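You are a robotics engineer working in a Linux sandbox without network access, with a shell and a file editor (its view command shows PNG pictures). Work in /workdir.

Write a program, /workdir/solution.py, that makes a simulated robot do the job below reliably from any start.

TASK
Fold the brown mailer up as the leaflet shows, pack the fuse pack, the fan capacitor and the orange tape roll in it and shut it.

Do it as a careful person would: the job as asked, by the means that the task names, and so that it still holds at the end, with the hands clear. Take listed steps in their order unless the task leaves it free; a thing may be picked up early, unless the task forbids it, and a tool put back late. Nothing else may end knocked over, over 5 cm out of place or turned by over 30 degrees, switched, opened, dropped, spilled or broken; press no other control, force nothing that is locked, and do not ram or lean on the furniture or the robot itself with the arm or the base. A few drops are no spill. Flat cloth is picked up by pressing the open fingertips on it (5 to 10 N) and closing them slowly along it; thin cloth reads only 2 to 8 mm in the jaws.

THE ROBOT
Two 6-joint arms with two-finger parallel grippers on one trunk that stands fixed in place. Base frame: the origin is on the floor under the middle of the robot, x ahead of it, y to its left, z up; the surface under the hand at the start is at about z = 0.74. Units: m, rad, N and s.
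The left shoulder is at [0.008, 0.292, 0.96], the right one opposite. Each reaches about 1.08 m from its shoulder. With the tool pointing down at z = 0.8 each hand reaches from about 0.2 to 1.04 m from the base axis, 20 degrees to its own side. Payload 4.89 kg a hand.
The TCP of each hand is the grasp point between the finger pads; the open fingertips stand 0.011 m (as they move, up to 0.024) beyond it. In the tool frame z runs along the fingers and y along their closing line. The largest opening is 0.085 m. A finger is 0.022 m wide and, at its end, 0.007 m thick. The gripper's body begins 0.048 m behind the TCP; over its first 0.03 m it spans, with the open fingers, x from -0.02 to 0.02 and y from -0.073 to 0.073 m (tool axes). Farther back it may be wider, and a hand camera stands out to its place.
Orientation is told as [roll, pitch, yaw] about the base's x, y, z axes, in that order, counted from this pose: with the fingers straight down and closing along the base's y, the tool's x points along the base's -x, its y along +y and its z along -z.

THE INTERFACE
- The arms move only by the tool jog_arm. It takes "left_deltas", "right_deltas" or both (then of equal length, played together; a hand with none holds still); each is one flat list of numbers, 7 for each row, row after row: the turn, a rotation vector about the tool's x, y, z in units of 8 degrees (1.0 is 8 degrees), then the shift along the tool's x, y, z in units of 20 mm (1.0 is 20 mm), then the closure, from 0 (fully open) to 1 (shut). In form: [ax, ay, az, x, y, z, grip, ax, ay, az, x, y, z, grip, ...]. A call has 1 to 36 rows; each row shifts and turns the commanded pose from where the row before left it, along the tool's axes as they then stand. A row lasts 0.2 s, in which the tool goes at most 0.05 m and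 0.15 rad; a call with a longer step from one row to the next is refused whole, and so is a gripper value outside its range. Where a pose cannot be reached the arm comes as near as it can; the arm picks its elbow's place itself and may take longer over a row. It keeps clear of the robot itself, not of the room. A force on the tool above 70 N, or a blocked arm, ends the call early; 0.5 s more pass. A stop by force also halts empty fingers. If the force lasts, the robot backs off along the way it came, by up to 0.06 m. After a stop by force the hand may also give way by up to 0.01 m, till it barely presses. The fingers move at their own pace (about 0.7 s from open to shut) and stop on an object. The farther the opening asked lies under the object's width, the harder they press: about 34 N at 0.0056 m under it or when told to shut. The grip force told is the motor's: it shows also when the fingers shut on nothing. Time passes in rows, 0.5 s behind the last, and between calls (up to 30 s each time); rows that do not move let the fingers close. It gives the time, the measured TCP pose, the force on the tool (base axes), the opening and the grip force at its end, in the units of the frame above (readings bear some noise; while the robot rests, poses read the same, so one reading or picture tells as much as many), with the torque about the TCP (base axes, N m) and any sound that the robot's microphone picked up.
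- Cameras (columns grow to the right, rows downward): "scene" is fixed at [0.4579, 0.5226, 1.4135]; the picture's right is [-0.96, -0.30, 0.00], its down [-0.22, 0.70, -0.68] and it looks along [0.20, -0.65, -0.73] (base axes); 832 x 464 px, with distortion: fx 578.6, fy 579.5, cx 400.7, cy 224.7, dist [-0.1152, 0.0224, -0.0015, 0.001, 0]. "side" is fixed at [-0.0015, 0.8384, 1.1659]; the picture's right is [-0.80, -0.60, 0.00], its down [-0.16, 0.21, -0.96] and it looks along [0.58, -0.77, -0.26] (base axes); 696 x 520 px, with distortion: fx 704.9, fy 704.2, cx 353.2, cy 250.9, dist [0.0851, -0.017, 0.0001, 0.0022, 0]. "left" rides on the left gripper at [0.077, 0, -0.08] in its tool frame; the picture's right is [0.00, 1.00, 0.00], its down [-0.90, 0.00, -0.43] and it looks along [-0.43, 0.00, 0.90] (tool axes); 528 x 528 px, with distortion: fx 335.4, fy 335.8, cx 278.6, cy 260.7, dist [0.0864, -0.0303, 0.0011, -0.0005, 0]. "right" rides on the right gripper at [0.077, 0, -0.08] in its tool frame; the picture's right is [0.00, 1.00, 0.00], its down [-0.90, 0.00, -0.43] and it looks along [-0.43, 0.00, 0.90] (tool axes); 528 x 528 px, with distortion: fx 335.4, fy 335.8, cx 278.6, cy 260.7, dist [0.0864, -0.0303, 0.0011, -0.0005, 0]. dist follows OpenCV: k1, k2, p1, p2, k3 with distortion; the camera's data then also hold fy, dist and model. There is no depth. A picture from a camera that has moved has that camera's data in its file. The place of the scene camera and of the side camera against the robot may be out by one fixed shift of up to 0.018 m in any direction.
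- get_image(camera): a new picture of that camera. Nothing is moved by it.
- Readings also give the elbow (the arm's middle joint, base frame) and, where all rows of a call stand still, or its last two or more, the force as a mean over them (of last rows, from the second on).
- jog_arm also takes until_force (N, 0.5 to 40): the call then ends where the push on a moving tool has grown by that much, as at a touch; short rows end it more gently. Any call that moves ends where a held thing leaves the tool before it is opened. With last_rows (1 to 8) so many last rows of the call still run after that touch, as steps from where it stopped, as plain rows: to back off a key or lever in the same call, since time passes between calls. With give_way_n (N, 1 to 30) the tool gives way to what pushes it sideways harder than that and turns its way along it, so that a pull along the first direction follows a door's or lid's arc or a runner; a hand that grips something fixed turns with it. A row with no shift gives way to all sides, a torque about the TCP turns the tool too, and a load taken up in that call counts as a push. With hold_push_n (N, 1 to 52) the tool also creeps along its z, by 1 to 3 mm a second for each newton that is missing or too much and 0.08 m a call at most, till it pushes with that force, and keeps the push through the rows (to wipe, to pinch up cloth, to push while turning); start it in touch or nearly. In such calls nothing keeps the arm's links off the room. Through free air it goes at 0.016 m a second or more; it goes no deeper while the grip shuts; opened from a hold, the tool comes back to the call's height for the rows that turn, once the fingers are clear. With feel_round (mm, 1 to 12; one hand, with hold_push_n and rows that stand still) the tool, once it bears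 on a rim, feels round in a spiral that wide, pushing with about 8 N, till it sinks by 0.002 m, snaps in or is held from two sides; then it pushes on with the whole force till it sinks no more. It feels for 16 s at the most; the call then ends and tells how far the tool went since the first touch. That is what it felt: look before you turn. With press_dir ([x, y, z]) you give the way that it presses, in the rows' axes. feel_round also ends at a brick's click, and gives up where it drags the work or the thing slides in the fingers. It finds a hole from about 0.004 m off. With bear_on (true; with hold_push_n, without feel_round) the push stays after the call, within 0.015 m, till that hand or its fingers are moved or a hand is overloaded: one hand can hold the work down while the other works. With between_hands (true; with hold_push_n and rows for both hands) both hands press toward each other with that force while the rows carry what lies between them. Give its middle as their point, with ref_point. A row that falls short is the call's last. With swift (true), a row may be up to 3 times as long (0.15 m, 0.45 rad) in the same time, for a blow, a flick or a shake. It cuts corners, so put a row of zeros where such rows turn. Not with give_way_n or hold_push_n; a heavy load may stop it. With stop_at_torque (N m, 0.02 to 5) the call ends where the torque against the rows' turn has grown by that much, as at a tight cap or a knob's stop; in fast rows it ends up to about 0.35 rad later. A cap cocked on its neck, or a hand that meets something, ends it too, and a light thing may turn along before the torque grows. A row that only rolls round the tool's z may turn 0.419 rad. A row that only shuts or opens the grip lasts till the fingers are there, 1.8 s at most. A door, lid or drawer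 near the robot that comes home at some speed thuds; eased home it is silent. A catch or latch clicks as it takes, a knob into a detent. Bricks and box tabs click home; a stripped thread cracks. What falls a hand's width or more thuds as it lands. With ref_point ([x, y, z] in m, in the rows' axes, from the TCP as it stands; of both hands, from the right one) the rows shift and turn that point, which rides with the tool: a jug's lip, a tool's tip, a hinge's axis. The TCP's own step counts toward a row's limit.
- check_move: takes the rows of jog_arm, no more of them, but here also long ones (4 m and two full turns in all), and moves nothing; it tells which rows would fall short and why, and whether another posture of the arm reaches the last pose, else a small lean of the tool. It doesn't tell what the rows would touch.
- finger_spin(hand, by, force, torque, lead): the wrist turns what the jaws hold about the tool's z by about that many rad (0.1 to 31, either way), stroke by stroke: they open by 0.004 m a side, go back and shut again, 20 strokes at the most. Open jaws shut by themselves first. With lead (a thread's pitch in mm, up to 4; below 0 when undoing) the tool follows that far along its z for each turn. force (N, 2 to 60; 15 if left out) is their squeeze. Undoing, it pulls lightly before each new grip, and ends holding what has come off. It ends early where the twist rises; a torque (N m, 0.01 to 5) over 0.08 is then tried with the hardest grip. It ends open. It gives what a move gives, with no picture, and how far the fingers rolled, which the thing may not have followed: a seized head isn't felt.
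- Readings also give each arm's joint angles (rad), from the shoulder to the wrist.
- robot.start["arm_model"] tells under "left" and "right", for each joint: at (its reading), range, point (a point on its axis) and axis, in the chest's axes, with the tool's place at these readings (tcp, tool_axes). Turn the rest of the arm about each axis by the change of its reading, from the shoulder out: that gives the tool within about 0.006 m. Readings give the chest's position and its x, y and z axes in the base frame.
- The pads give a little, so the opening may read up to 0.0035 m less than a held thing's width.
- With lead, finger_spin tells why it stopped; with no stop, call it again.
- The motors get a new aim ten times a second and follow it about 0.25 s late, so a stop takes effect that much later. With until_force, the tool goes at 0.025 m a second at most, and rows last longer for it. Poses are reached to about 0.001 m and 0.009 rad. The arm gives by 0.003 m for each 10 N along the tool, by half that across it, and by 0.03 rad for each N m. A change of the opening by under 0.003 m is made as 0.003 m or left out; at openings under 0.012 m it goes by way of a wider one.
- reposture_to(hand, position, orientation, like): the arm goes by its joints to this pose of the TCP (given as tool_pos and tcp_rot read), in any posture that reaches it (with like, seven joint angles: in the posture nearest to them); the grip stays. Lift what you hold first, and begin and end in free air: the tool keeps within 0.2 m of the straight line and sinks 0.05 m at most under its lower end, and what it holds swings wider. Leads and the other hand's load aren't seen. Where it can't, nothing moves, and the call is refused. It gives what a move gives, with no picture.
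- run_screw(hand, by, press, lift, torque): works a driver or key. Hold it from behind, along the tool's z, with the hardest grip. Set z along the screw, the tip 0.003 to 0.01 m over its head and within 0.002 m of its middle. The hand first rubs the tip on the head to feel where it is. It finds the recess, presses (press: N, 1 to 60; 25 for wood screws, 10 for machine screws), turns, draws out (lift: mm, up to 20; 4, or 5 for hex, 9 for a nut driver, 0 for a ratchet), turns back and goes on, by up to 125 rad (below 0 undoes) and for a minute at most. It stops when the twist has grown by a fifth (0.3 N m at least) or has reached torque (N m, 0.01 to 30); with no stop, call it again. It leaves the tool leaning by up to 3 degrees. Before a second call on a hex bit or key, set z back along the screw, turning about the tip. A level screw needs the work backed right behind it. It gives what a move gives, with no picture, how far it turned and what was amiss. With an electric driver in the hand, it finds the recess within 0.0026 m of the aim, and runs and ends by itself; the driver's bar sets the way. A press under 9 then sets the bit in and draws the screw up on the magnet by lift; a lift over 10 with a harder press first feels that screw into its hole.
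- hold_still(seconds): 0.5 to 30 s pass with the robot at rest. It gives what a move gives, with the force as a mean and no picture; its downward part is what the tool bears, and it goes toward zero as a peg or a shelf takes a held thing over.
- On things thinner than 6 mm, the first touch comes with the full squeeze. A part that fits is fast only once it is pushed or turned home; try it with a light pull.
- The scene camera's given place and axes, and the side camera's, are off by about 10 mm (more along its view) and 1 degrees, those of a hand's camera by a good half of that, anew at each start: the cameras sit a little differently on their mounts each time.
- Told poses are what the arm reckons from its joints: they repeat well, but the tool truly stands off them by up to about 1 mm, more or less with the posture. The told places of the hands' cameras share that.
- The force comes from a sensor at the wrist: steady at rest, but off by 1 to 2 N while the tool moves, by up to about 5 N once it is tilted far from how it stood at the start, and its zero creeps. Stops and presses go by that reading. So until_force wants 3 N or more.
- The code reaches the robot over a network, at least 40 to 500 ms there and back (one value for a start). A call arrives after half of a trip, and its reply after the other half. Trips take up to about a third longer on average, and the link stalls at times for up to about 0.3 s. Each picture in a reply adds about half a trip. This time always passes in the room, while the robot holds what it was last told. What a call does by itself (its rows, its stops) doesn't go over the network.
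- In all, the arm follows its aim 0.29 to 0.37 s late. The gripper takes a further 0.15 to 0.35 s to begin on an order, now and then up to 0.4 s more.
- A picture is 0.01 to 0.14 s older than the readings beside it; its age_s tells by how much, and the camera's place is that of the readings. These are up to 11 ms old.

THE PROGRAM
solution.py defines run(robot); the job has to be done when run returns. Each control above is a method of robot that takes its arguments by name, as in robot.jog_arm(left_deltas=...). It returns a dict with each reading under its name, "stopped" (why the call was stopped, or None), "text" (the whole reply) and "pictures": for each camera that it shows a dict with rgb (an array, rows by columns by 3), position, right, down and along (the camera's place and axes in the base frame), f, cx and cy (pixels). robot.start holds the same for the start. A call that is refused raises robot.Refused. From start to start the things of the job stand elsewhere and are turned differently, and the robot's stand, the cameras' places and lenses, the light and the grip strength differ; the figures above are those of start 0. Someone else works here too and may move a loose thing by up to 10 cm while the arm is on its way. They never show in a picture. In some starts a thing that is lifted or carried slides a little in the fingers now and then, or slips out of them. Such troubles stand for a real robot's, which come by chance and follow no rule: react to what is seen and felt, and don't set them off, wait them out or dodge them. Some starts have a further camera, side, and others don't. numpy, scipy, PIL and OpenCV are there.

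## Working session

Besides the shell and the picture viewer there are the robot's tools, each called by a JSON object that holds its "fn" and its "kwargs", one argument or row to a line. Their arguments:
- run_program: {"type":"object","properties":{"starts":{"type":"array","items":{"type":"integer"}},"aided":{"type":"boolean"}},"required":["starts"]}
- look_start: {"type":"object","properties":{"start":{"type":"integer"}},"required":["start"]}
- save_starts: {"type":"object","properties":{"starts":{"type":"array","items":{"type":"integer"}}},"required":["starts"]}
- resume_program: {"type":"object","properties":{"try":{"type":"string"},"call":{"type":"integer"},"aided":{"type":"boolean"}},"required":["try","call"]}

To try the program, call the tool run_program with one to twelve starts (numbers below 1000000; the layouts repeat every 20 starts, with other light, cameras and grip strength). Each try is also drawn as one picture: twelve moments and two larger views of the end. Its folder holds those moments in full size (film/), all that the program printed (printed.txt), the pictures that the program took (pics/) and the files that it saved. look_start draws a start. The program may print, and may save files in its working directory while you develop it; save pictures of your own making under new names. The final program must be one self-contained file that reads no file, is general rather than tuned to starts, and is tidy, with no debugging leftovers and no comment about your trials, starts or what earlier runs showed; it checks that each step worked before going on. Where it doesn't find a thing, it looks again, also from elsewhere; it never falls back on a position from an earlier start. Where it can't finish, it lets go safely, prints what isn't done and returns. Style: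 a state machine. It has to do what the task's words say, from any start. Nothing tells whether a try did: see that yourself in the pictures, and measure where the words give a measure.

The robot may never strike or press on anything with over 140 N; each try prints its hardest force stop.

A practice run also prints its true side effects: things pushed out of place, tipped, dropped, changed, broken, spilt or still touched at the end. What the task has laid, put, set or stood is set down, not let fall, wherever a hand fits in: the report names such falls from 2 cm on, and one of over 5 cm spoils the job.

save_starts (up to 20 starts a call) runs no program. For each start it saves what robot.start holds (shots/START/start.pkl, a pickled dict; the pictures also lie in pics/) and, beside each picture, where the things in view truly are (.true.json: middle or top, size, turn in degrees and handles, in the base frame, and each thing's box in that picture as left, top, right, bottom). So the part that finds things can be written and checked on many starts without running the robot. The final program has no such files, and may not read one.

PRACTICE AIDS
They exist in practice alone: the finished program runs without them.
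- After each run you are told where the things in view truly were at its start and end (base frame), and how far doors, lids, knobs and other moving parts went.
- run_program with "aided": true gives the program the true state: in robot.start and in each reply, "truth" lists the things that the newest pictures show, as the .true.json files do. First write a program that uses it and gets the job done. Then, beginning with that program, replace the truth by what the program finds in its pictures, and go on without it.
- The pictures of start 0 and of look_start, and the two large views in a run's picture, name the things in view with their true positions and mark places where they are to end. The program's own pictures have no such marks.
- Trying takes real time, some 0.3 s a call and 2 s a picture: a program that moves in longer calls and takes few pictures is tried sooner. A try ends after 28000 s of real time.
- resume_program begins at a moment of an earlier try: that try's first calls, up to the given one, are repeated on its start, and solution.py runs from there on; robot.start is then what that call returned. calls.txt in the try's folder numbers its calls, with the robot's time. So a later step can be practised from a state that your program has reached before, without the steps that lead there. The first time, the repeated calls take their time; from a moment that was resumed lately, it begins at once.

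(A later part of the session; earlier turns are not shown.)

{"fn": "run_program", "kwargs": {
  "starts": [5,8,11,16,9,18],
  "aided": true
}}

```text
start 5: the program ran to its end; ended at 42 s after 25 calls; force stops 0; side effects: none; picture: runs/037_start5/film.png
truly, at the start (base frame, m): brown mailer middle [0.474, 0.061, 0.741], turned -92.0 degrees; fuse pack middle [0.596, 0.295, 0.749], turned 84.0 degrees; brown mailer inside top [0.478, 0.061, 0.743], turned -92.0 degrees; fan capacitor middle [0.618, -0.315, 0.749], turned -41.0 degrees; orange tape roll middle [0.483, -0.381, 0.749], turned 74.0 degrees; brown mailer left back ear middle [0.566, 0.173, 0.741], turned to 0.0 degrees (shut 90.0, open 0.0); brown mailer left lid wing middle [0.655, 0.165, 0.741], turned to 0.0 degrees (shut 90.0, open 0.0); brown mailer left outer wall middle [0.477, 0.191, 0.741], turned to -0.0 degrees (shut 90.0, open 0.0); brown mailer left wall top middle [0.478, 0.231, 0.741], turned to 0.0 degrees (shut 90.0, open 0.0); brown mailer left inner wall middle [0.479, 0.27, 0.741], turned to 0.0 degrees (shut 90.0, open 0.0); brown mailer back wall middle [0.564, 0.059, 0.741], turned to -0.0 degrees (shut 90.0, open 0.0); brown mailer lid middle [0.653, 0.056, 0.741], turned to -0.0 degrees (shut 90.0, open 0.0); brown mailer left front ear middle [0.388, 0.177, 0.741], turned to -0.0 degrees (shut 90.0, open 0.0); brown mailer tuck flap middle [0.738, 0.054, 0.741], turned to -0.0 degrees (shut 90.0, open 0.0); brown mailer front wall middle [0.384, 0.063, 0.741], turned to -0.0 degrees (shut 90.0, open 0.0); brown mailer right back ear middle [0.56, -0.055, 0.741], turned to 0.0 degrees (shut 90.0, open 0.0)
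truly, at the end (base frame, m): brown mailer middle [0.474, 0.061, 0.741], turned -92.0 degrees; fuse pack middle [0.596, 0.295, 0.749], turned 84.0 degrees; brown mailer inside top [0.478, 0.061, 0.743], turned -92.0 degrees; fan capacitor middle [0.618, -0.315, 0.749], turned -41.0 degrees; orange tape roll middle [0.483, -0.381, 0.749], turned 74.0 degrees; brown mailer left lid wing middle [0.655, 0.165, 0.741], turned to 0.0 degrees (shut 90.0, open 0.0); brown mailer left back ear middle [0.566, 0.173, 0.741], turned to 0.0 degrees (shut 90.0, open 0.0); brown mailer left inner wall middle [0.479, 0.27, 0.741], turned to 0.0 degrees (shut 90.0, open 0.0); brown mailer left wall top middle [0.478, 0.231, 0.741], turned to 0.0 degrees (shut 90.0, open 0.0); brown mailer left outer wall middle [0.477, 0.191, 0.741], turned to -0.0 degrees (shut 90.0, open 0.0); brown mailer lid middle [0.653, 0.056, 0.741], turned to -0.0 degrees (shut 90.0, open 0.0); brown mailer right inner wall middle [0.468, -0.148, 0.741], turned to 0.0 degrees (shut 90.0, open 0.0); brown mailer back wall middle [0.564, 0.059, 0.741], turned to -0.0 degrees (shut 90.0, open 0.0); brown mailer tuck flap middle [0.738, 0.054, 0.741], turned to -0.0 degrees (shut 90.0, open 0.0); brown mailer right wall top middle [0.469, -0.109, 0.741], turned to 0.0 degrees (shut 90.0, open 0.0); brown mailer left front ear middle [0.388, 0.177, 0.741], turned to -0.0 degrees (shut 90.0, open 0.0)
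truly, parts that move: brown mailer left back ear turns from 90 (shut) to 0 (open) degrees: 0 at the start, 0 to 0 on the way, 0 at the end; brown mailer left lid wing turns from 90 (shut) to 0 (open) degrees: 0 at the start, 0 to 0 on the way, 0 at the end; brown mailer left outer wall turns from 90 (shut) to 0 (open) degrees: -0 at the start, -0 to -0 on the way, -0 at the end; brown mailer left wall top turns from 90 (shut) to 0 (open) degrees: 0 at the start, 0 to 0 on the way, 0 at the end; brown mailer left inner wall turns from 90 (shut) to 0 (open) degrees: 0 at the start, 0 to 0 on the way, 0 at the end; brown mailer back wall turns from 90 (shut) to 0 (open) degrees: -0 at the start, -0 to -0 on the way, -0 at the end; brown mailer lid turns from 90 (shut) to 0 (open) degrees: -0 at the start, -0 to -0 on the way, -0 at the end; brown mailer left front ear turns from 90 (shut) to 0 (open) degrees: -0 at the start, -0 to -0 on the way, -0 at the end

start 8: the program ran to its end; ended at 45 s after 23 calls; force stops 0; side effects: none; picture: runs/037_start8/film.png
truly, at the start (base frame, m): brown mailer middle [0.681, -0.017, 0.741], turned -115.0 degrees; fuse pack middle [0.682, 0.294, 0.749], turned 149.0 degrees; brown mailer inside top [0.685, -0.019, 0.743], turned -115.0 degrees; fan capacitor middle [0.704, -0.316, 0.749], turned 123.0 degrees; orange tape roll middle [0.654, -0.429, 0.749], turned 76.0 degrees; brown mailer left inner wall middle [0.771, 0.171, 0.741], turned to 0.0 degrees (shut 90.0, open 0.0); brown mailer left wall top middle [0.754, 0.136, 0.741], turned to 0.0 degrees (shut 90.0, open 0.0); brown mailer left front ear middle [0.65, 0.124, 0.741], turned to -0.0 degrees (shut 90.0, open 0.0); brown mailer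 left outer wall middle [0.737, 0.1, 0.741], turned to -0.0 degrees (shut 90.0, open 0.0); brown mailer left back ear middle [0.811, 0.047, 0.741], turned to 0.0 degrees (shut 90.0, open 0.0); brown mailer front wall middle [0.6, 0.021, 0.741], turned to 0.0 degrees (shut 90.0, open 0.0); brown mailer right inner wall middle [0.592, -0.206, 0.741], turned to 0.0 degrees (shut 90.0, open 0.0); brown mailer left lid wing middle [0.89, 0.004, 0.741], turned to 0.0 degrees (shut 90.0, open 0.0); brown mailer back wall middle [0.763, -0.056, 0.741], turned to -0.0 degrees (shut 90.0, open 0.0); brown mailer right wall top middle [0.608, -0.171, 0.741], turned to 0.0 degrees (shut 90.0, open 0.0); brown mailer right outer wall middle [0.625, -0.135, 0.741], turned to -0.0 degrees (shut 90.0, open 0.0)
truly, at the end (base frame, m): brown mailer middle [0.681, -0.017, 0.741], turned -115.0 degrees; fuse pack middle [0.682, 0.294, 0.749], turned 149.0 degrees; brown mailer inside top [0.685, -0.019, 0.743], turned -115.0 degrees; fan capacitor middle [0.704, -0.316, 0.749], turned 123.0 degrees; orange tape roll middle [0.654, -0.429, 0.749], turned 76.0 degrees; brown mailer left inner wall middle [0.771, 0.171, 0.741], turned to 0.0 degrees (shut 90.0, open 0.0); brown mailer left wall top middle [0.754, 0.136, 0.741], turned to 0.0 degrees (shut 90.0, open 0.0); brown mailer left front ear middle [0.65, 0.124, 0.741], turned to -0.0 degrees (shut 90.0, open 0.0); brown mailer left outer wall middle [0.737, 0.1, 0.741], turned to -0.0 degrees (shut 90.0, open 0.0); brown mailer right inner wall middle [0.592, -0.206, 0.741], turned to 0.0 degrees (shut 90.0, open 0.0); brown mailer right lid wing middle [0.796, -0.193, 0.741], turned to 0.0 degrees (shut 90.0, open 0.0); brown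 mailer left back ear middle [0.811, 0.047, 0.741], turned to 0.0 degrees (shut 90.0, open 0.0); brown mailer right back ear middle [0.713, -0.158, 0.741], turned to 0.0 degrees (shut 90.0, open 0.0); brown mailer right wall top middle [0.608, -0.171, 0.741], turned to 0.0 degrees (shut 90.0, open 0.0); brown mailer front wall middle [0.6, 0.021, 0.741], turned to 0.0 degrees (shut 90.0, open 0.0); brown mailer right outer wall middle [0.625, -0.135, 0.741], turned to -0.0 degrees (shut 90.0, open 0.0)
truly, parts that move: brown mailer left inner wall turns from 90 (shut) to 0 (open) degrees: 0 at the start, 0 to 0 on the way, 0 at the end; brown mailer left wall top turns from 90 (shut) to 0 (open) degrees: 0 at the start, 0 to 0 on the way, 0 at the end; brown mailer left front ear turns from 90 (shut) to 0 (open) degrees: -0 at the start, -0 to -0 on the way, -0 at the end; brown mailer left outer wall turns from 90 (shut) to 0 (open) degrees: -0 at the start, -0 to -0 on the way, -0 at the end; brown mailer left back ear turns from 90 (shut) to 0 (open) degrees: 0 at the start, 0 to 0 on the way, 0 at the end; brown mailer front wall turns from 90 (shut) to 0 (open) degrees: 0 at the start, 0 to 0 on the way, 0 at the end; brown mailer right inner wall turns from 90 (shut) to 0 (open) degrees: 0 at the start, 0 to 0 on the way, 0 at the end; brown mailer left lid wing turns from 90 (shut) to 0 (open) degrees: 0 at the start, 0 to 0 on the way, 0 at the end

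start 11: the program ran to its end; ended at 44 s after 24 calls; force stops 0; side effects: none; picture: runs/037_start11/film.png
truly, at the start (base frame, m): brown mailer middle [0.649, 0.153, 0.741], turned 146.0 degrees; fuse pack middle [0.709, 0.355, 0.749], turned 87.0 degrees; brown mailer inside top [0.647, 0.15, 0.743], turned 146.0 degrees; fan capacitor middle [0.631, -0.259, 0.749], turned -57.0 degrees; orange tape roll middle [0.712, -0.323, 0.749], turned 170.0 degrees; brown mailer right front ear middle [0.604, 0.291, 0.741], turned to -0.0 degrees (shut 90.0, open 0.0); brown mailer right outer wall middle [0.541, 0.226, 0.741], turned to -0.0 degrees (shut 90.0, open 0.0); brown mailer front wall middle [0.699, 0.228, 0.741], turned to -0.0 degrees (shut 90.0, open 0.0); brown mailer right wall top middle [0.508, 0.248, 0.741], turned to 0.0 degrees (shut 90.0, open 0.0); brown mailer right inner wall middle [0.475, 0.269, 0.741], turned to 0.0 degrees (shut 90.0, open 0.0); brown mailer right back ear middle [0.505, 0.143, 0.741], turned to 0.0 degrees (shut 90.0, open 0.0); brown mailer left lid wing middle [0.641, -0.056, 0.741], turned to 0.0 degrees (shut 90.0, open 0.0); brown mailer back wall middle [0.599, 0.078, 0.741], turned to -0.0 degrees (shut 90.0, open 0.0); brown mailer left front ear middle [0.794, 0.164, 0.741], turned to -0.0 degrees (shut 90.0, open 0.0); brown mailer tuck flap middle [0.502, -0.067, 0.741], turned to -0.0 degrees (shut 90.0, open 0.0); brown mailer left outer wall middle [0.757, 0.081, 0.741], turned to -0.0 degrees (shut 90.0, open 0.0)
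truly, at the end (base frame, m): brown mailer middle [0.649, 0.153, 0.741], turned 146.0 degrees; fuse pack middle [0.709, 0.355, 0.749], turned 87.0 degrees; brown mailer inside top [0.647, 0.15, 0.743], turned 146.0 degrees; fan capacitor middle [0.631, -0.259, 0.749], turned -57.0 degrees; orange tape roll middle [0.712, -0.323, 0.749], turned 170.0 degrees; brown mailer front wall middle [0.699, 0.228, 0.741], turned to -0.0 degrees (shut 90.0, open 0.0); brown mailer right front ear middle [0.604, 0.291, 0.741], turned to -0.0 degrees (shut 90.0, open 0.0); brown mailer left front ear middle [0.794, 0.164, 0.741], turned to -0.0 degrees (shut 90.0, open 0.0); brown mailer right outer wall middle [0.541, 0.226, 0.741], turned to -0.0 degrees (shut 90.0, open 0.0); brown mailer right wall top middle [0.508, 0.248, 0.741], turned to 0.0 degrees (shut 90.0, open 0.0); brown mailer left outer wall middle [0.757, 0.081, 0.741], turned to -0.0 degrees (shut 90.0, open 0.0); brown mailer left lid wing middle [0.641, -0.056, 0.741], turned to 0.0 degrees (shut 90.0, open 0.0); brown mailer right inner wall middle [0.475, 0.269, 0.741], turned to 0.0 degrees (shut 90.0, open 0.0); brown mailer left wall top middle [0.791, 0.059, 0.741], turned to 0.0 degrees (shut 90.0, open 0.0); brown mailer back wall middle [0.599, 0.078, 0.741], turned to -0.0 degrees (shut 90.0, open 0.0); brown mailer left inner wall middle [0.823, 0.037, 0.741], turned to 0.0 degrees (shut 90.0, open 0.0)
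truly, parts that move: brown mailer right front ear turns from 90 (shut) to 0 (open) degrees: -0 at the start, -0 to -0 on the way, -0 at the end; brown mailer right outer wall turns from 90 (shut) to 0 (open) degrees: -0 at the start, -0 to -0 on the way, -0 at the end; brown mailer front wall turns from 90 (shut) to 0 (open) degrees: -0 at the start, -0 to -0 on the way, -0 at the end; brown mailer right wall top turns from 90 (shut) to 0 (open) degrees: 0 at the start, 0 to 0 on the way, 0 at the end; brown mailer right inner wall turns from 90 (shut) to 0 (open) degrees: 0 at the start, 0 to 0 on the way, 0 at the end; brown mailer right back ear turns from 90 (shut) to 0 (open) degrees: 0 at the start, 0 to 0 on the way, 0 at the end; brown mailer left lid wing turns from 90 (shut) to 0 (open) degrees: 0 at the start, 0 to 0 on the way, 0 at the end; brown mailer back wall turns from 90 (shut) to 0 (open) degrees: -0 at the start, -0 to -0 on the way, -0 at the end

start 16: the program crashed; ended at 41 s after 21 calls; force stops 0; side effects: none; picture: runs/037_start16/film.png
truly, at the start (base frame, m): brown mailer middle [0.709, 0.093, 0.741], turned -180.0 degrees; fuse pack middle [0.682, 0.312, 0.749], turned -17.0 degrees; brown mailer inside top [0.709, 0.089, 0.743], turned -180.0 degrees; fan capacitor middle [0.896, -0.429, 0.749], turned -145.0 degrees; orange tape roll middle [0.64, -0.308, 0.749], turned -117.0 degrees; brown mailer right front ear middle [0.595, 0.181, 0.741], turned to -0.0 degrees (shut 90.0, open 0.0); brown mailer front wall middle [0.709, 0.183, 0.741], turned to -0.0 degrees (shut 90.0, open 0.0); brown mailer right outer wall middle [0.579, 0.092, 0.741], turned to -0.0 degrees (shut 90.0, open 0.0);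 brown mailer tuck flap middle [0.711, -0.172, 0.741], turned to -0.0 degrees (shut 90.0, open 0.0); brown mailer right wall top middle [0.539, 0.092, 0.741], turned to 0.0 degrees (shut 90.0, open 0.0); brown mailer right inner wall middle [0.5, 0.092, 0.741], turned to 0.0 degrees (shut 90.0, open 0.0); brown mailer left front ear middle [0.823, 0.183, 0.741], turned to -0.0 degrees (shut 90.0, open 0.0); brown mailer right back ear middle [0.596, 0.003, 0.741], turned to 0.0 degrees (shut 90.0, open 0.0); brown mailer back wall middle [0.71, 0.002, 0.741], turned to -0.0 degrees (shut 90.0, open 0.0); brown mailer right lid wing middle [0.601, -0.087, 0.741], turned to 0.0 degrees (shut 90.0, open 0.0); brown mailer lid middle [0.71, -0.087, 0.741], turned to -0.0 degrees (shut 90.0, open 0.0)
truly, at the end (base frame, m): brown mailer middle [0.709, 0.093, 0.741], turned -180.0 degrees; fuse pack middle [0.682, 0.312, 0.749], turned -17.0 degrees; brown mailer inside top [0.709, 0.089, 0.743], turned -180.0 degrees; fan capacitor middle [0.896, -0.429, 0.749], turned -145.0 degrees; orange tape roll middle [0.64, -0.308, 0.749], turned -117.0 degrees; brown mailer front wall middle [0.709, 0.183, 0.741], turned to -0.0 degrees (shut 90.0, open 0.0); brown mailer left front ear middle [0.823, 0.183, 0.741], turned to -0.0 degrees (shut 90.0, open 0.0); brown mailer right front ear middle [0.595, 0.181, 0.741], turned to -0.0 degrees (shut 90.0, open 0.0); brown mailer left outer wall middle [0.839, 0.094, 0.741], turned to -0.0 degrees (shut 90.0, open 0.0); brown mailer left wall top middle [0.879, 0.094, 0.741], turned to 0.0 degrees (shut 90.0, open 0.0); brown mailer right outer wall middle [0.579, 0.092, 0.741], turned to -0.0 degrees (shut 90.0, open 0.0);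 brown mailer left inner wall middle [0.918, 0.094, 0.741], turned to 0.0 degrees (shut 90.0, open 0.0); brown mailer right wall top middle [0.539, 0.092, 0.741], turned to 0.0 degrees (shut 90.0, open 0.0); brown mailer tuck flap middle [0.711, -0.172, 0.741], turned to -0.0 degrees (shut 90.0, open 0.0); brown mailer back wall middle [0.71, 0.002, 0.741], turned to -0.0 degrees (shut 90.0, open 0.0); brown mailer right inner wall middle [0.5, 0.092, 0.741], turned to 0.0 degrees (shut 90.0, open 0.0)
truly, parts that move: brown mailer right front ear turns from 90 (shut) to 0 (open) degrees: -0 at the start, -0 to -0 on the way, -0 at the end; brown mailer front wall turns from 90 (shut) to 0 (open) degrees: -0 at the start, -0 to -0 on the way, -0 at the end; brown mailer right outer wall turns from 90 (shut) to 0 (open) degrees: -0 at the start, -0 to -0 on the way, -0 at the end; brown mailer tuck flap turns from 90 (shut) to 0 (open) degrees: -0 at the start, -0 to -0 on the way, -0 at the end; brown mailer right wall top turns from 90 (shut) to 0 (open) degrees: 0 at the start, 0 to 0 on the way, 0 at the end; brown mailer right inner wall turns from 90 (shut) to 0 (open) degrees: 0 at the start, 0 to 0 on the way, 0 at the end; brown mailer left front ear turns from 90 (shut) to 0 (open) degrees: -0 at the start, -0 to -0 on the way, -0 at the end; brown mailer right back ear turns from 90 (shut) to 0 (open) degrees: 0 at the start, 0 to 0 on the way, 0 at the end
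Traceback (most recent call last):
  File "solution.py", line 146, in run
    s.go(**{h:view(c+V(15,0,230),0,0)},tag=n); shot(n,h)
    ~~~~^^^^^^^^^^^^^^^^^^^^^^^^^^^^^^^^^^^^^
  File "solution.py", line 79, in go
    if any('out of reach' in e for e in extra): log(s.r['text']); raise RuntimeError('reach '+tag+str(extra))
                                                                  ^^^^^^^^^^^^^^^^^^^^^^^^^^^^^^^^^^^^^^^^^^^
RuntimeError: reach fan capacitor['right hand out of reach, approached as far as the arm can: row 8 (row 8: joint 3 at its end (1 is at the shoulder); short by 0.033 m and 0.0 rad)']

start 9: the program crashed; ended at 39 s after 21 calls; force stops 0; side effects: none; picture: runs/037_start9/film.png
truly, at the start (base frame, m): brown mailer middle [0.584, 0.033, 0.741], turned -26.0 degrees; fuse pack middle [0.667, 0.463, 0.749], turned 42.0 degrees; brown mailer inside top [0.585, 0.037, 0.743], turned -26.0 degrees; fan capacitor middle [0.827, -0.185, 0.749], turned -125.0 degrees; orange tape roll middle [0.588, -0.248, 0.749], turned 116.0 degrees; brown mailer tuck flap middle [0.702, 0.27, 0.741], turned to -0.0 degrees (shut 90.0, open 0.0); brown mailer lid middle [0.664, 0.194, 0.741], turned to -0.0 degrees (shut 90.0, open 0.0); brown mailer left lid wing middle [0.566, 0.242, 0.741], turned to 0.0 degrees (shut 90.0, open 0.0); brown mailer right front ear middle [0.646, -0.097, 0.741], turned to -0.0 degrees (shut 90.0, open 0.0); brown mailer right lid wing middle [0.761, 0.145, 0.741], turned to 0.0 degrees (shut 90.0, open 0.0); brown mailer front wall middle [0.543, -0.048, 0.741], turned to -0.0 degrees (shut 90.0, open 0.0); brown mailer back wall middle [0.624, 0.114, 0.741], turned to -0.0 degrees (shut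 90.0, open 0.0); mailer leaflet middle [1.011, 0.194, 0.873], turned -102.0 degrees; brown mailer right wall top middle [0.736, -0.043, 0.741], turned to 0.0 degrees (shut 90.0, open 0.0); brown mailer right outer wall middle [0.7, -0.025, 0.741], turned to -0.0 degrees (shut 90.0, open 0.0); brown mailer right inner wall middle [0.771, -0.06, 0.741], turned to 0.0 degrees (shut 90.0, open 0.0)
truly, at the end (base frame, m): brown mailer middle [0.584, 0.033, 0.741], turned -26.0 degrees; fuse pack middle [0.667, 0.463, 0.749], turned 42.0 degrees; brown mailer inside top [0.585, 0.037, 0.743], turned -26.0 degrees; fan capacitor middle [0.827, -0.185, 0.749], turned -125.0 degrees; orange tape roll middle [0.588, -0.248, 0.749], turned 116.0 degrees; brown mailer right inner wall middle [0.771, -0.06, 0.741], turned to 0.0 degrees (shut 90.0, open 0.0); brown mailer tuck flap middle [0.702, 0.27, 0.741], turned to -0.0 degrees (shut 90.0, open 0.0); brown mailer right wall top middle [0.736, -0.043, 0.741], turned to 0.0 degrees (shut 90.0, open 0.0); brown mailer right front ear middle [0.646, -0.097, 0.741], turned to -0.0 degrees (shut 90.0, open 0.0); brown mailer right outer wall middle [0.7, -0.025, 0.741], turned to -0.0 degrees (shut 90.0, open 0.0); brown mailer left lid wing middle [0.566, 0.242, 0.741], turned to 0.0 degrees (shut 90.0, open 0.0); brown mailer lid middle [0.664, 0.194, 0.741], turned to -0.0 degrees (shut 90.0, open 0.0); brown mailer right back ear middle [0.725, 0.062, 0.741], turned to 0.0 degrees (shut 90.0, open 0.0); brown mailer right lid wing middle [0.761, 0.145, 0.741], turned to 0.0 degrees (shut 90.0, open 0.0); brown mailer front wall middle [0.543, -0.048, 0.741], turned to -0.0 degrees (shut 90.0, open 0.0); brown mailer left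 back ear middle [0.521, 0.164, 0.741], turned to 0.0 degrees (shut 90.0, open 0.0)
truly, parts that move: brown mailer tuck flap turns from 90 (shut) to 0 (open) degrees: -0 at the start, -0 to -0 on the way, -0 at the end; brown mailer lid turns from 90 (shut) to 0 (open) degrees: -0 at the start, -0 to -0 on the way, -0 at the end; brown mailer left lid wing turns from 90 (shut) to 0 (open) degrees: 0 at the start, 0 to 0 on the way, 0 at the end; brown mailer right front ear turns from 90 (shut) to 0 (open) degrees: -0 at the start, -0 to -0 on the way, -0 at the end; brown mailer right lid wing turns from 90 (shut) to 0 (open) degrees: 0 at the start, 0 to 0 on the way, 0 at the end; brown mailer front wall turns from 90 (shut) to 0 (open) degrees: -0 at the start, -0 to -0 on the way, -0 at the end; brown mailer back wall turns from 90 (shut) to 0 (open) degrees: -0 at the start, -0 to -0 on the way, -0 at the end; brown mailer right wall top turns from 90 (shut) to 0 (open) degrees: 0 at the start, 0 to 0 on the way, 0 at the end
Traceback (most recent call last):
  File "solution.py", line 146, in run
    s.go(**{h:view(c+V(15,0,230),0,0)},tag=n); shot(n,h)
    ~~~~^^^^^^^^^^^^^^^^^^^^^^^^^^^^^^^^^^^^^
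  File "solution.py", line 79, in go
    if any('out of reach' in e for e in extra): log(s.r['text']); raise RuntimeError('reach '+tag+str(extra))
                                                                  ^^^^^^^^^^^^^^^^^^^^^^^^^^^^^^^^^^^^^^^^^^^
RuntimeError: reach fan capacitor['right hand out of reach, approached as far as the arm can: row 9 (row 9: joint 3 at its end (1 is at the shoulder); short by 0.028 m and 0.0 rad)']

start 18: the program ran to its end; ended at 42 s after 23 calls; force stops 0; side effects: none; picture: runs/037_start18/film.png
truly, at the start (base frame, m): brown mailer middle [0.659, -0.071, 0.741], turned 126.0 degrees; fuse pack middle [0.773, 0.174, 0.749], turned 15.0 degrees; brown mailer inside top [0.655, -0.073, 0.743], turned 126.0 degrees; fan capacitor middle [0.502, -0.383, 0.749], turned 47.0 degrees; orange tape roll middle [0.558, -0.495, 0.749], turned 76.0 degrees; brown mailer left lid wing middle [0.579, -0.265, 0.741], turned to 0.0 degrees (shut 90.0, open 0.0); brown mailer right inner wall middle [0.535, 0.098, 0.741], turned to 0.0 degrees (shut 90.0, open 0.0); brown mailer right wall top middle [0.558, 0.066, 0.741], turned to 0.0 degrees (shut 90.0, open 0.0); brown mailer right front ear middle [0.663, 0.074, 0.741], turned to -0.0 degrees (shut 90.0, open 0.0); brown mailer right outer wall middle [0.582, 0.034, 0.741], turned to -0.0 degrees (shut 90.0, open 0.0); brown mailer left back ear middle [0.654, -0.216, 0.741], turned to 0.0 degrees (shut 90.0, open 0.0); brown mailer tuck flap middle [0.445, -0.227, 0.741], turned to -0.0 degrees (shut 90.0, open 0.0); brown mailer lid middle [0.514, -0.177, 0.741], turned to -0.0 degrees (shut 90.0, open 0.0); brown mailer right back ear middle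 [0.519, -0.032, 0.741], turned to 0.0 degrees (shut 90.0, open 0.0); brown mailer front wall middle [0.731, -0.018, 0.741], turned to 0.0 degrees (shut 90.0, open 0.0); brown mailer back wall middle [0.586, -0.125, 0.741], turned to -0.0 degrees (shut 90.0, open 0.0)
truly, at the end (base frame, m): brown mailer middle [0.659, -0.071, 0.741], turned 126.0 degrees; fuse pack middle [0.773, 0.174, 0.749], turned 15.0 degrees; brown mailer inside top [0.655, -0.073, 0.743], turned 126.0 degrees; fan capacitor middle [0.502, -0.383, 0.749], turned 47.0 degrees; orange tape roll middle [0.558, -0.495, 0.749], turned 76.0 degrees; brown mailer right front ear middle [0.663, 0.074, 0.741], turned to -0.0 degrees (shut 90.0, open 0.0); brown mailer front wall middle [0.731, -0.018, 0.741], turned to 0.0 degrees (shut 90.0, open 0.0); brown mailer left lid wing middle [0.579, -0.265, 0.741], turned to 0.0 degrees (shut 90.0, open 0.0); brown mailer right outer wall middle [0.582, 0.034, 0.741], turned to -0.0 degrees (shut 90.0, open 0.0); brown mailer left back ear middle [0.654, -0.216, 0.741], turned to 0.0 degrees (shut 90.0, open 0.0); brown mailer right wall top middle [0.558, 0.066, 0.741], turned to 0.0 degrees (shut 90.0, open 0.0); brown mailer left front ear middle [0.798, -0.11, 0.741], turned to -0.0 degrees (shut 90.0, open 0.0); brown mailer right inner wall middle [0.535, 0.098, 0.741], turned to 0.0 degrees (shut 90.0, open 0.0); brown mailer left inner wall middle [0.782, -0.24, 0.741], turned to 0.0 degrees (shut 90.0, open 0.0); brown mailer tuck flap middle [0.445, -0.227, 0.741], turned to -0.0 degrees (shut 90.0, open 0.0); brown mailer left wall top middle [0.759, -0.208, 0.741], turned to 0.0 degrees (shut 90.0, open 0.0)
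truly, parts that move: brown mailer left lid wing turns from 90 (shut) to 0 (open) degrees: 0 at the start, 0 to 0 on the way, 0 at the end; brown mailer right inner wall turns from 90 (shut) to 0 (open) degrees: 0 at the start, 0 to 0 on the way, 0 at the end; brown mailer right wall top turns from 90 (shut) to 0 (open) degrees: 0 at the start, 0 to 0 on the way, 0 at the end; brown mailer right front ear turns from 90 (shut) to 0 (open) degrees: -0 at the start, -0 to -0 on the way, -0 at the end; brown mailer right outer wall turns from 90 (shut) to 0 (open) degrees: -0 at the start, -0 to -0 on the way, -0 at the end; brown mailer left back ear turns from 90 (shut) to 0 (open) degrees: 0 at the start, 0 to 0 on the way, 0 at the end; brown mailer tuck flap turns from 90 (shut) to 0 (open) degrees: -0 at the start, -0 to -0 on the way, -0 at the end; brown mailer lid turns from 90 (shut) to 0 (open) degrees: -0 at the start, -0 to -0 on the way, -0 at the end
```

```bash
cd /workdir; ls runs | tail -6; grep -h -E "fail|reach" runs/0{37,38,39,40,41,42}*/log.txt | cut -c1-200 | head -20
```

```text
037_start11
037_start16
037_start18
037_start5
037_start8
037_start9
left hand out of reach, approached as far as the arm can: row 6 (row 6: joint 3 at its end (1 is at the shoulder); short by 0.009 m and 0.017 rad)
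fail left -20
right hand out of reach, approached as far as the arm can: row 6 (row 6: joint 3 at its end (1 is at the shoulder); short by 0.011 m and 0.017 rad)
fail right -20
left hand out of reach, approached as far as the arm can: row 5 (row 5: joint 3 at its end (1 is at the shoulder); short by 0.029 m and 0.052 rad)
fail left -20
right hand out of reach, approached as far as the arm can: row 5 (row 5: joint 3 at its end (1 is at the shoulder); short by 0.03 m and 0.052 rad)
fail right -20
right hand out of reach, approached as far as the arm can: row 8 (row 8: joint 3 at its end (1 is at the shoulder); short by 0.033 m and 0.0 rad)
left hand out of reach, approached as far as the arm can: row 6 (row 6: joint 3 at its end (1 is at the shoulder); short by 0.008 m and 0.017 rad)
fail left -20
left hand out of reach, approached as far as the arm can: row 18 (row 18: the arm would meet the other arm; short by 0.012 m and 0.105 rad)
fail left -110
right hand out of reach, approached as far as the arm can: row 7 (row 7: joint 3 at its end (1 is at the shoulder); short by 0.036 m and 0.087 rad)
fail right -20
right hand out of reach, approached as far as the arm can: row 8 (row 8: joint 3 at its end (1 is at the shoulder); short by 0.009 m and 0.017 rad)
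fail right -20
left hand out of reach, approached as far as the arm can: row 5 (row 5: joint 3 at its end (1 is at the shoulder); short by 0.029 m and 0.035 rad)
fail left -20
left hand out of reach, approached as far as the arm can: row 13 (row 13: joint 3 at its end (1 is at the shoulder); short by 0.016 m and 0.14 rad)grep: runs/038*/log.txt: No such file or directory
grep: runs/039*/log.txt: No such file or directory
grep: runs/040*/log.txt: No such file or directory
grep: runs/041*/log.txt: No such file or directory
grep: runs/042*/log.txt: No such file or directory
```

```bash
cd /workdir; ls; ls dev runs | head -100; cat dev/base.py
```

```text
all_scene.png
dev
pics
runs
shots
solution.py
start0
tab.py
tab2.py
v.png
v2.png
dev:
b.sh
base.py
e1.py
e10.py
e11.py
e12.py
e13.py
e14.py
e15.py
e16.py
e17.py
e2.py
e3.py
e4.py
e5.py
e6.py
e7.py
e8.py
e9.py
kin.py
l.sh
m.py
r1.py
r2.py
r3.py
s1.py
s2.py
s3.py
s4.py
s5.py
s6.py
vis.py

runs:
002_start3
003_start2
004_start2
005_start2
006_start2
007_start2
008_start2
009_start2
010_start2
011_start2
012_start2
013_start2
014_start2
015_start2
016_start2
017_start2
018_start2
019_start2
020_start2
021_start3
022_start3
023_start3
024_start3
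025_start3
026_start3
027_start3
028_start3
029_start3
030_start3
031_start3
032_start3
033_start3
034_start3
035_start3
036_start3
037_start11
037_start16
037_start18
037_start5
037_start8
037_start9
import numpy as np, cv2, pickle, time
from scipy.spatial.transform import Rotation as Rot
np.set_printoptions(precision=1,suppress=True,linewidth=200)
R0=np.diag([-1.,1.,-1.])
def rpy2R(r): return Rot.from_euler('xyz',r).as_matrix()@R0
def rx(d): return Rot.from_euler('x',d,degrees=True).as_matrix()
def ry(d): return Rot.from_euler('y',d,degrees=True).as_matrix()
def rz(d): return Rot.from_euler('z',d,degrees=True).as_matrix()
def ori(az,tilt,spin): return rz(az)@ry(-tilt)@rz(spin)@R0
def V(*a): return np.array(a,float)
def sd(a): return np.sin(np.radians(a))
def cd(a): return np.cos(np.radians(a))
LOG=open('log.txt','w')
def log(*a): print(*a,file=LOG,flush=True)
SH={'front wall':'F','back wall':'B','lid':'L','tuck flap':'T'}
for s in ('left','right'):
    for k,v in {'front ear':'fe','back ear':'be','outer wall':'o','wall top':'t','inner wall':'i','lid wing':'w'}.items(): SH[s+' '+k]=s[0]+v
def tipz(w): return 11+13*np.sqrt(max(0,1-(w/85)**2))
def unit(v): v=V(*v); return v/np.linalg.norm(v)
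def aim(b,cam):
    z=-unit(b); x=unit(V(*cam)-z*np.dot(cam,z)); return np.column_stack([x,np.cross(z,x),z])
def split(R,h):
    z=-R[:,2]; ax=V(-z[1],z[0],0); n=np.linalg.norm(ax); sw=ax/n*np.arctan2(n,z[2]) if n>1e-9 else ax*0
    M=Rot.from_rotvec(-sw).as_matrix()@R@R0
    mid=np.radians(-20 if h=='left' else 20)
    return V(sw[0],sw[1],(np.arctan2(M[1,0],M[0,0])-mid+np.pi)%(2*np.pi)-np.pi+mid)
def join(u): return Rot.from_rotvec([u[0],u[1],0]).as_matrix()@rz(np.degrees(u[2]))@R0
class W:
    """waypoint: point `ref` (tool frame, mm) is at p (box frame, mm)"""
    def __init__(s,p,R,g=None,ref=(0,0,24),v=25,w=7): s.p=V(*p);s.R=R;s.g=g;s.ref=V(*ref);s.v=v;s.w=w
class Rig:
    def __init__(s,robot):
        s.rb=robot; s.r=robot.start; s.n=0; s.th={}; s.cmd={}
        s.g={h:float(np.clip(1-s.r[h+'_width']/0.085,0,1)) for h in ('left','right')}
        for h in s.g:
            if s.g[h]<.02: s.g[h]=0.
            if s.r[h+'_grasp_force']>10: s.g[h]=1.
        s.note(s.r)
    def note(s,r):
        for t in r.get('truth',[]) or []: s.th[t['name']]=t
    def frame(s,c=None,yaw=None):
        if c is None: m=s.th['brown mailer']; c=m['centre']; yaw=m['yaw']
        s.o=V(c[0]*1e3,c[1]*1e3,740); s.B=rz(yaw)
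    def pose(s,h):
        return s.B.T@(V(*s.r[h+'_tool_pos'])*1e3-s.o), s.B.T@rpy2R(s.r[h+'_tcp_rot'])
    def force(s,h): return s.B.T@V(*s.r[h+'_ft_force'])
    def tip(s,h,ref=(0,0,24)):
        p,R=s.pose(h); return p+R@V(*ref)
    def rows(s,h,ws,ns=None):
        p,R=s.cmd.get(h) or s.pose(h); out=[]; g=s.g[h]; cnt=[]
        for k,w in enumerate(ws):
            q=p+R@w.ref; u0=split(s.B@R,h); u1=split(s.B@w.R,h); a=np.degrees(np.linalg.norm(u1-u0))
            n=max(1,int(np.ceil(max(np.linalg.norm(w.p-q)/w.v,a/w.w)-1e-3)))
            if ns: n=ns[k]
            cnt.append(n); Ra=R; g0=g; g=g if w.g is None else w.g
            for i in range(1,n+1):
                Rn=s.B.T@join(u0+(u1-u0)*i/n); rv=Rot.from_matrix(R.T@Rn).as_rotvec(); pn=q+(w.p-q)*i/n-Rn@w.ref
                out.append(list(rv/np.radians(8))+list(R.T@(pn-p)/20)+[g]); p,R=pn,Rn
        return out,cnt,(p,R,g)
    def go(s,left=None,right=None,tag='',fixed=False,**kw):
        P={h:(w if isinstance(w,list) else [w]) for h,w in (('left',left),('right',right)) if w is not None}
        res={h:s.rows(h,w) for h,w in P.items()}
        if len(P)==2 and len(P['left'])==len(P['right']):
            ns=list(np.maximum(res['left'][1],res['right'][1])); res={h:s.rows(h,w,ns) for h,w in P.items()}
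        N=max(len(x[0]) for x in res.values())
        rows={h:x[0]+[[0]*6+[x[2][2]]]*(N-len(x[0])) for h,x in res.items()}
        for i in range(0,N,36):
            s.r=s.rb.jog_arm(**{h+'_deltas':[float(v) for r in x[i:i+36] for v in r] for h,x in rows.items()},**kw); s.note(s.r)
            if s.r['stopped'] or 'out of reach' in s.r['text']: break
        for h,x in res.items():
            s.g[h]=x[2][2]; s.cmd[h]=None if s.r['stopped'] or 'hold_push_n' in kw or 'give_way_n' in kw else x[2][:2]
        for h,x in res.items():
            if s.cmd[h] is not None and np.linalg.norm(s.force(h))<2.5 and not kw and not fixed:
                (p,R),(pm,Rm)=s.cmd[h],s.pose(h); d=np.abs(np.array(x[0])[:,3:6]).sum()*20
                k=0.8 if d>60 else 0.4 if d>15 else 0.2 if d>1 else 0
                s.cmd[h]=p+k*(pm-p),R@Rot.from_rotvec(0.3*k*Rot.from_matrix(R.T@Rm).as_rotvec()).as_matrix()
        extra=[l for l in s.r['text'].split('\n') if not l.startswith(('time_s','left_','right_','chest','stops so far','left joints','right joints'))]
        if s.r['stopped'] and not extra: extra=['STOP '+str(s.r['stopped'])]
        if any('out of reach' in e for e in extra): log(s.r['text']); raise RuntimeError('reach '+tag+str(extra))
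        if tag or extra: log(f"{tag}",*[f"{h[0]}: {s.tip(h,P[h][-1].ref)} e{s.tip(h,P[h][-1].ref)-P[h][-1].p}" for h in P],'F',s.force('left'),s.force('right'),s.ang(),(' '.join(extra).replace('the force on the tool changed by as much as was asked; the commanded pose now lies on the row','TOUCH').split("'s line")[0][:170]))
        if s.r['stopped'] and 'left the tool' in s.r['text']:
            import re
            done=i+int(re.search(r'in row (\d+)',s.r['text']).group(1))-1
            rest={h:P[h][min(len(P[h])-1,int(np.searchsorted(np.cumsum(res[h][1]),done,side='right'))):] for h in P}
            return s.go(**rest,tag=tag+'+',fixed=fixed,**kw)
        if s.r['stopped'] and 'until_force' not in kw: s.pic(); raise RuntimeError('stopped '+tag)
        return s.r
    def ang(s):
        now={t['name']:t for t in s.r.get('truth',[]) or []}
        o=' '.join(f"{v}{now['brown mailer '+k]['now']:.0f}" for k,v in SH.items() if 'brown mailer '+k in now and abs(now['brown mailer '+k]['now'])>=1)
        if 'brown mailer' in now:
            m=now['brown mailer']; o+=f" |{(s.B.T@(V(*m['centre'])*1e3-s.o)).round().astype(int)} {m['yaw']:.0f} t{m['tilt']}"
        return o
    def pic(s,*cams):
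        for c in cams or ('scene','side'):
            q=s.rb.get_image(camera=c); s.note(q); s.r=dict(s.r,truth=q.get('truth'))
        return q['pictures'][c]
    def wait(s,t,tag='wait'):
        s.r=s.rb.hold_still(seconds=t); s.note(s.r); log(tag,'F',s.force('left'),s.force('right'),s.ang())
    def press(s,h,f,n=3,**kw):
        s.r=s.rb.jog_arm(**{h+'_deltas':([0]*6+[s.g[h]])*n},hold_push_n=f,bear_on=True,**kw); s.note(s.r)
        s.cmd[h]=None
        log('press',h,s.tip(h),s.force(h),s.r['stopped'])
def pd(R,d): return [float(x) for x in R.T@V(*d)]
def servo(s,h,F,n=3,tag='servo'):
    """shift the commanded pose until the force on the tool is F (box frame)"""
    for i in range(n):
        p,R=s.cmd[h]; d=(s.force(h)-V(*F))*0.27
        if np.abs(d).max()<0.35: break
        w=W(p+d,R,ref=(0,0,0),v=4); s.go(**{h:[w,w,w]},tag=tag)
def drag(s,c1,yaw1,pts=((-65,0),(65,0))):
    """slide the blank to centre c1 (m), yaw1"""
    A=ori(0,22,90); Bq=ori(180,22,-90)
    (a,b)=pts
    s.go(left=W((*a,120),A,1),right=W((*b,120),Bq,1))
    s.go(left=W((*a,10),A,1),right=W((*b,10),Bq,1))
    s.go(left=W((*a,0),A,1,v=3),right=W((*b,0),Bq,1,v=3),tag='dragdown')
    y0=np.degrees(np.arctan2(s.B[1,0],s.B[0,0])); d=s.B.T@(V(c1[0]*1e3,c1[1]*1e3,740)-s.o)
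    n=int(max(np.linalg.norm(d)/8,abs(yaw1-y0)/3))+1; L=[];Rr=[]
    for i in range(1,n+1):
        M=rz((yaw1-y0)*i/n); L.append(W(M@V(*a,0)+d*i/n,M@A));Rr.append(W(M@V(*b,0)+d*i/n,M@Bq))
    s.go(left=L,right=Rr,tag='dragged')
    s.go(left=W(L[-1].p+V(0,0,60),L[-1].R),right=W(Rr[-1].p+V(0,0,60),Rr[-1].R))
    s.cmd={}; s.pic(); s.frame()
```

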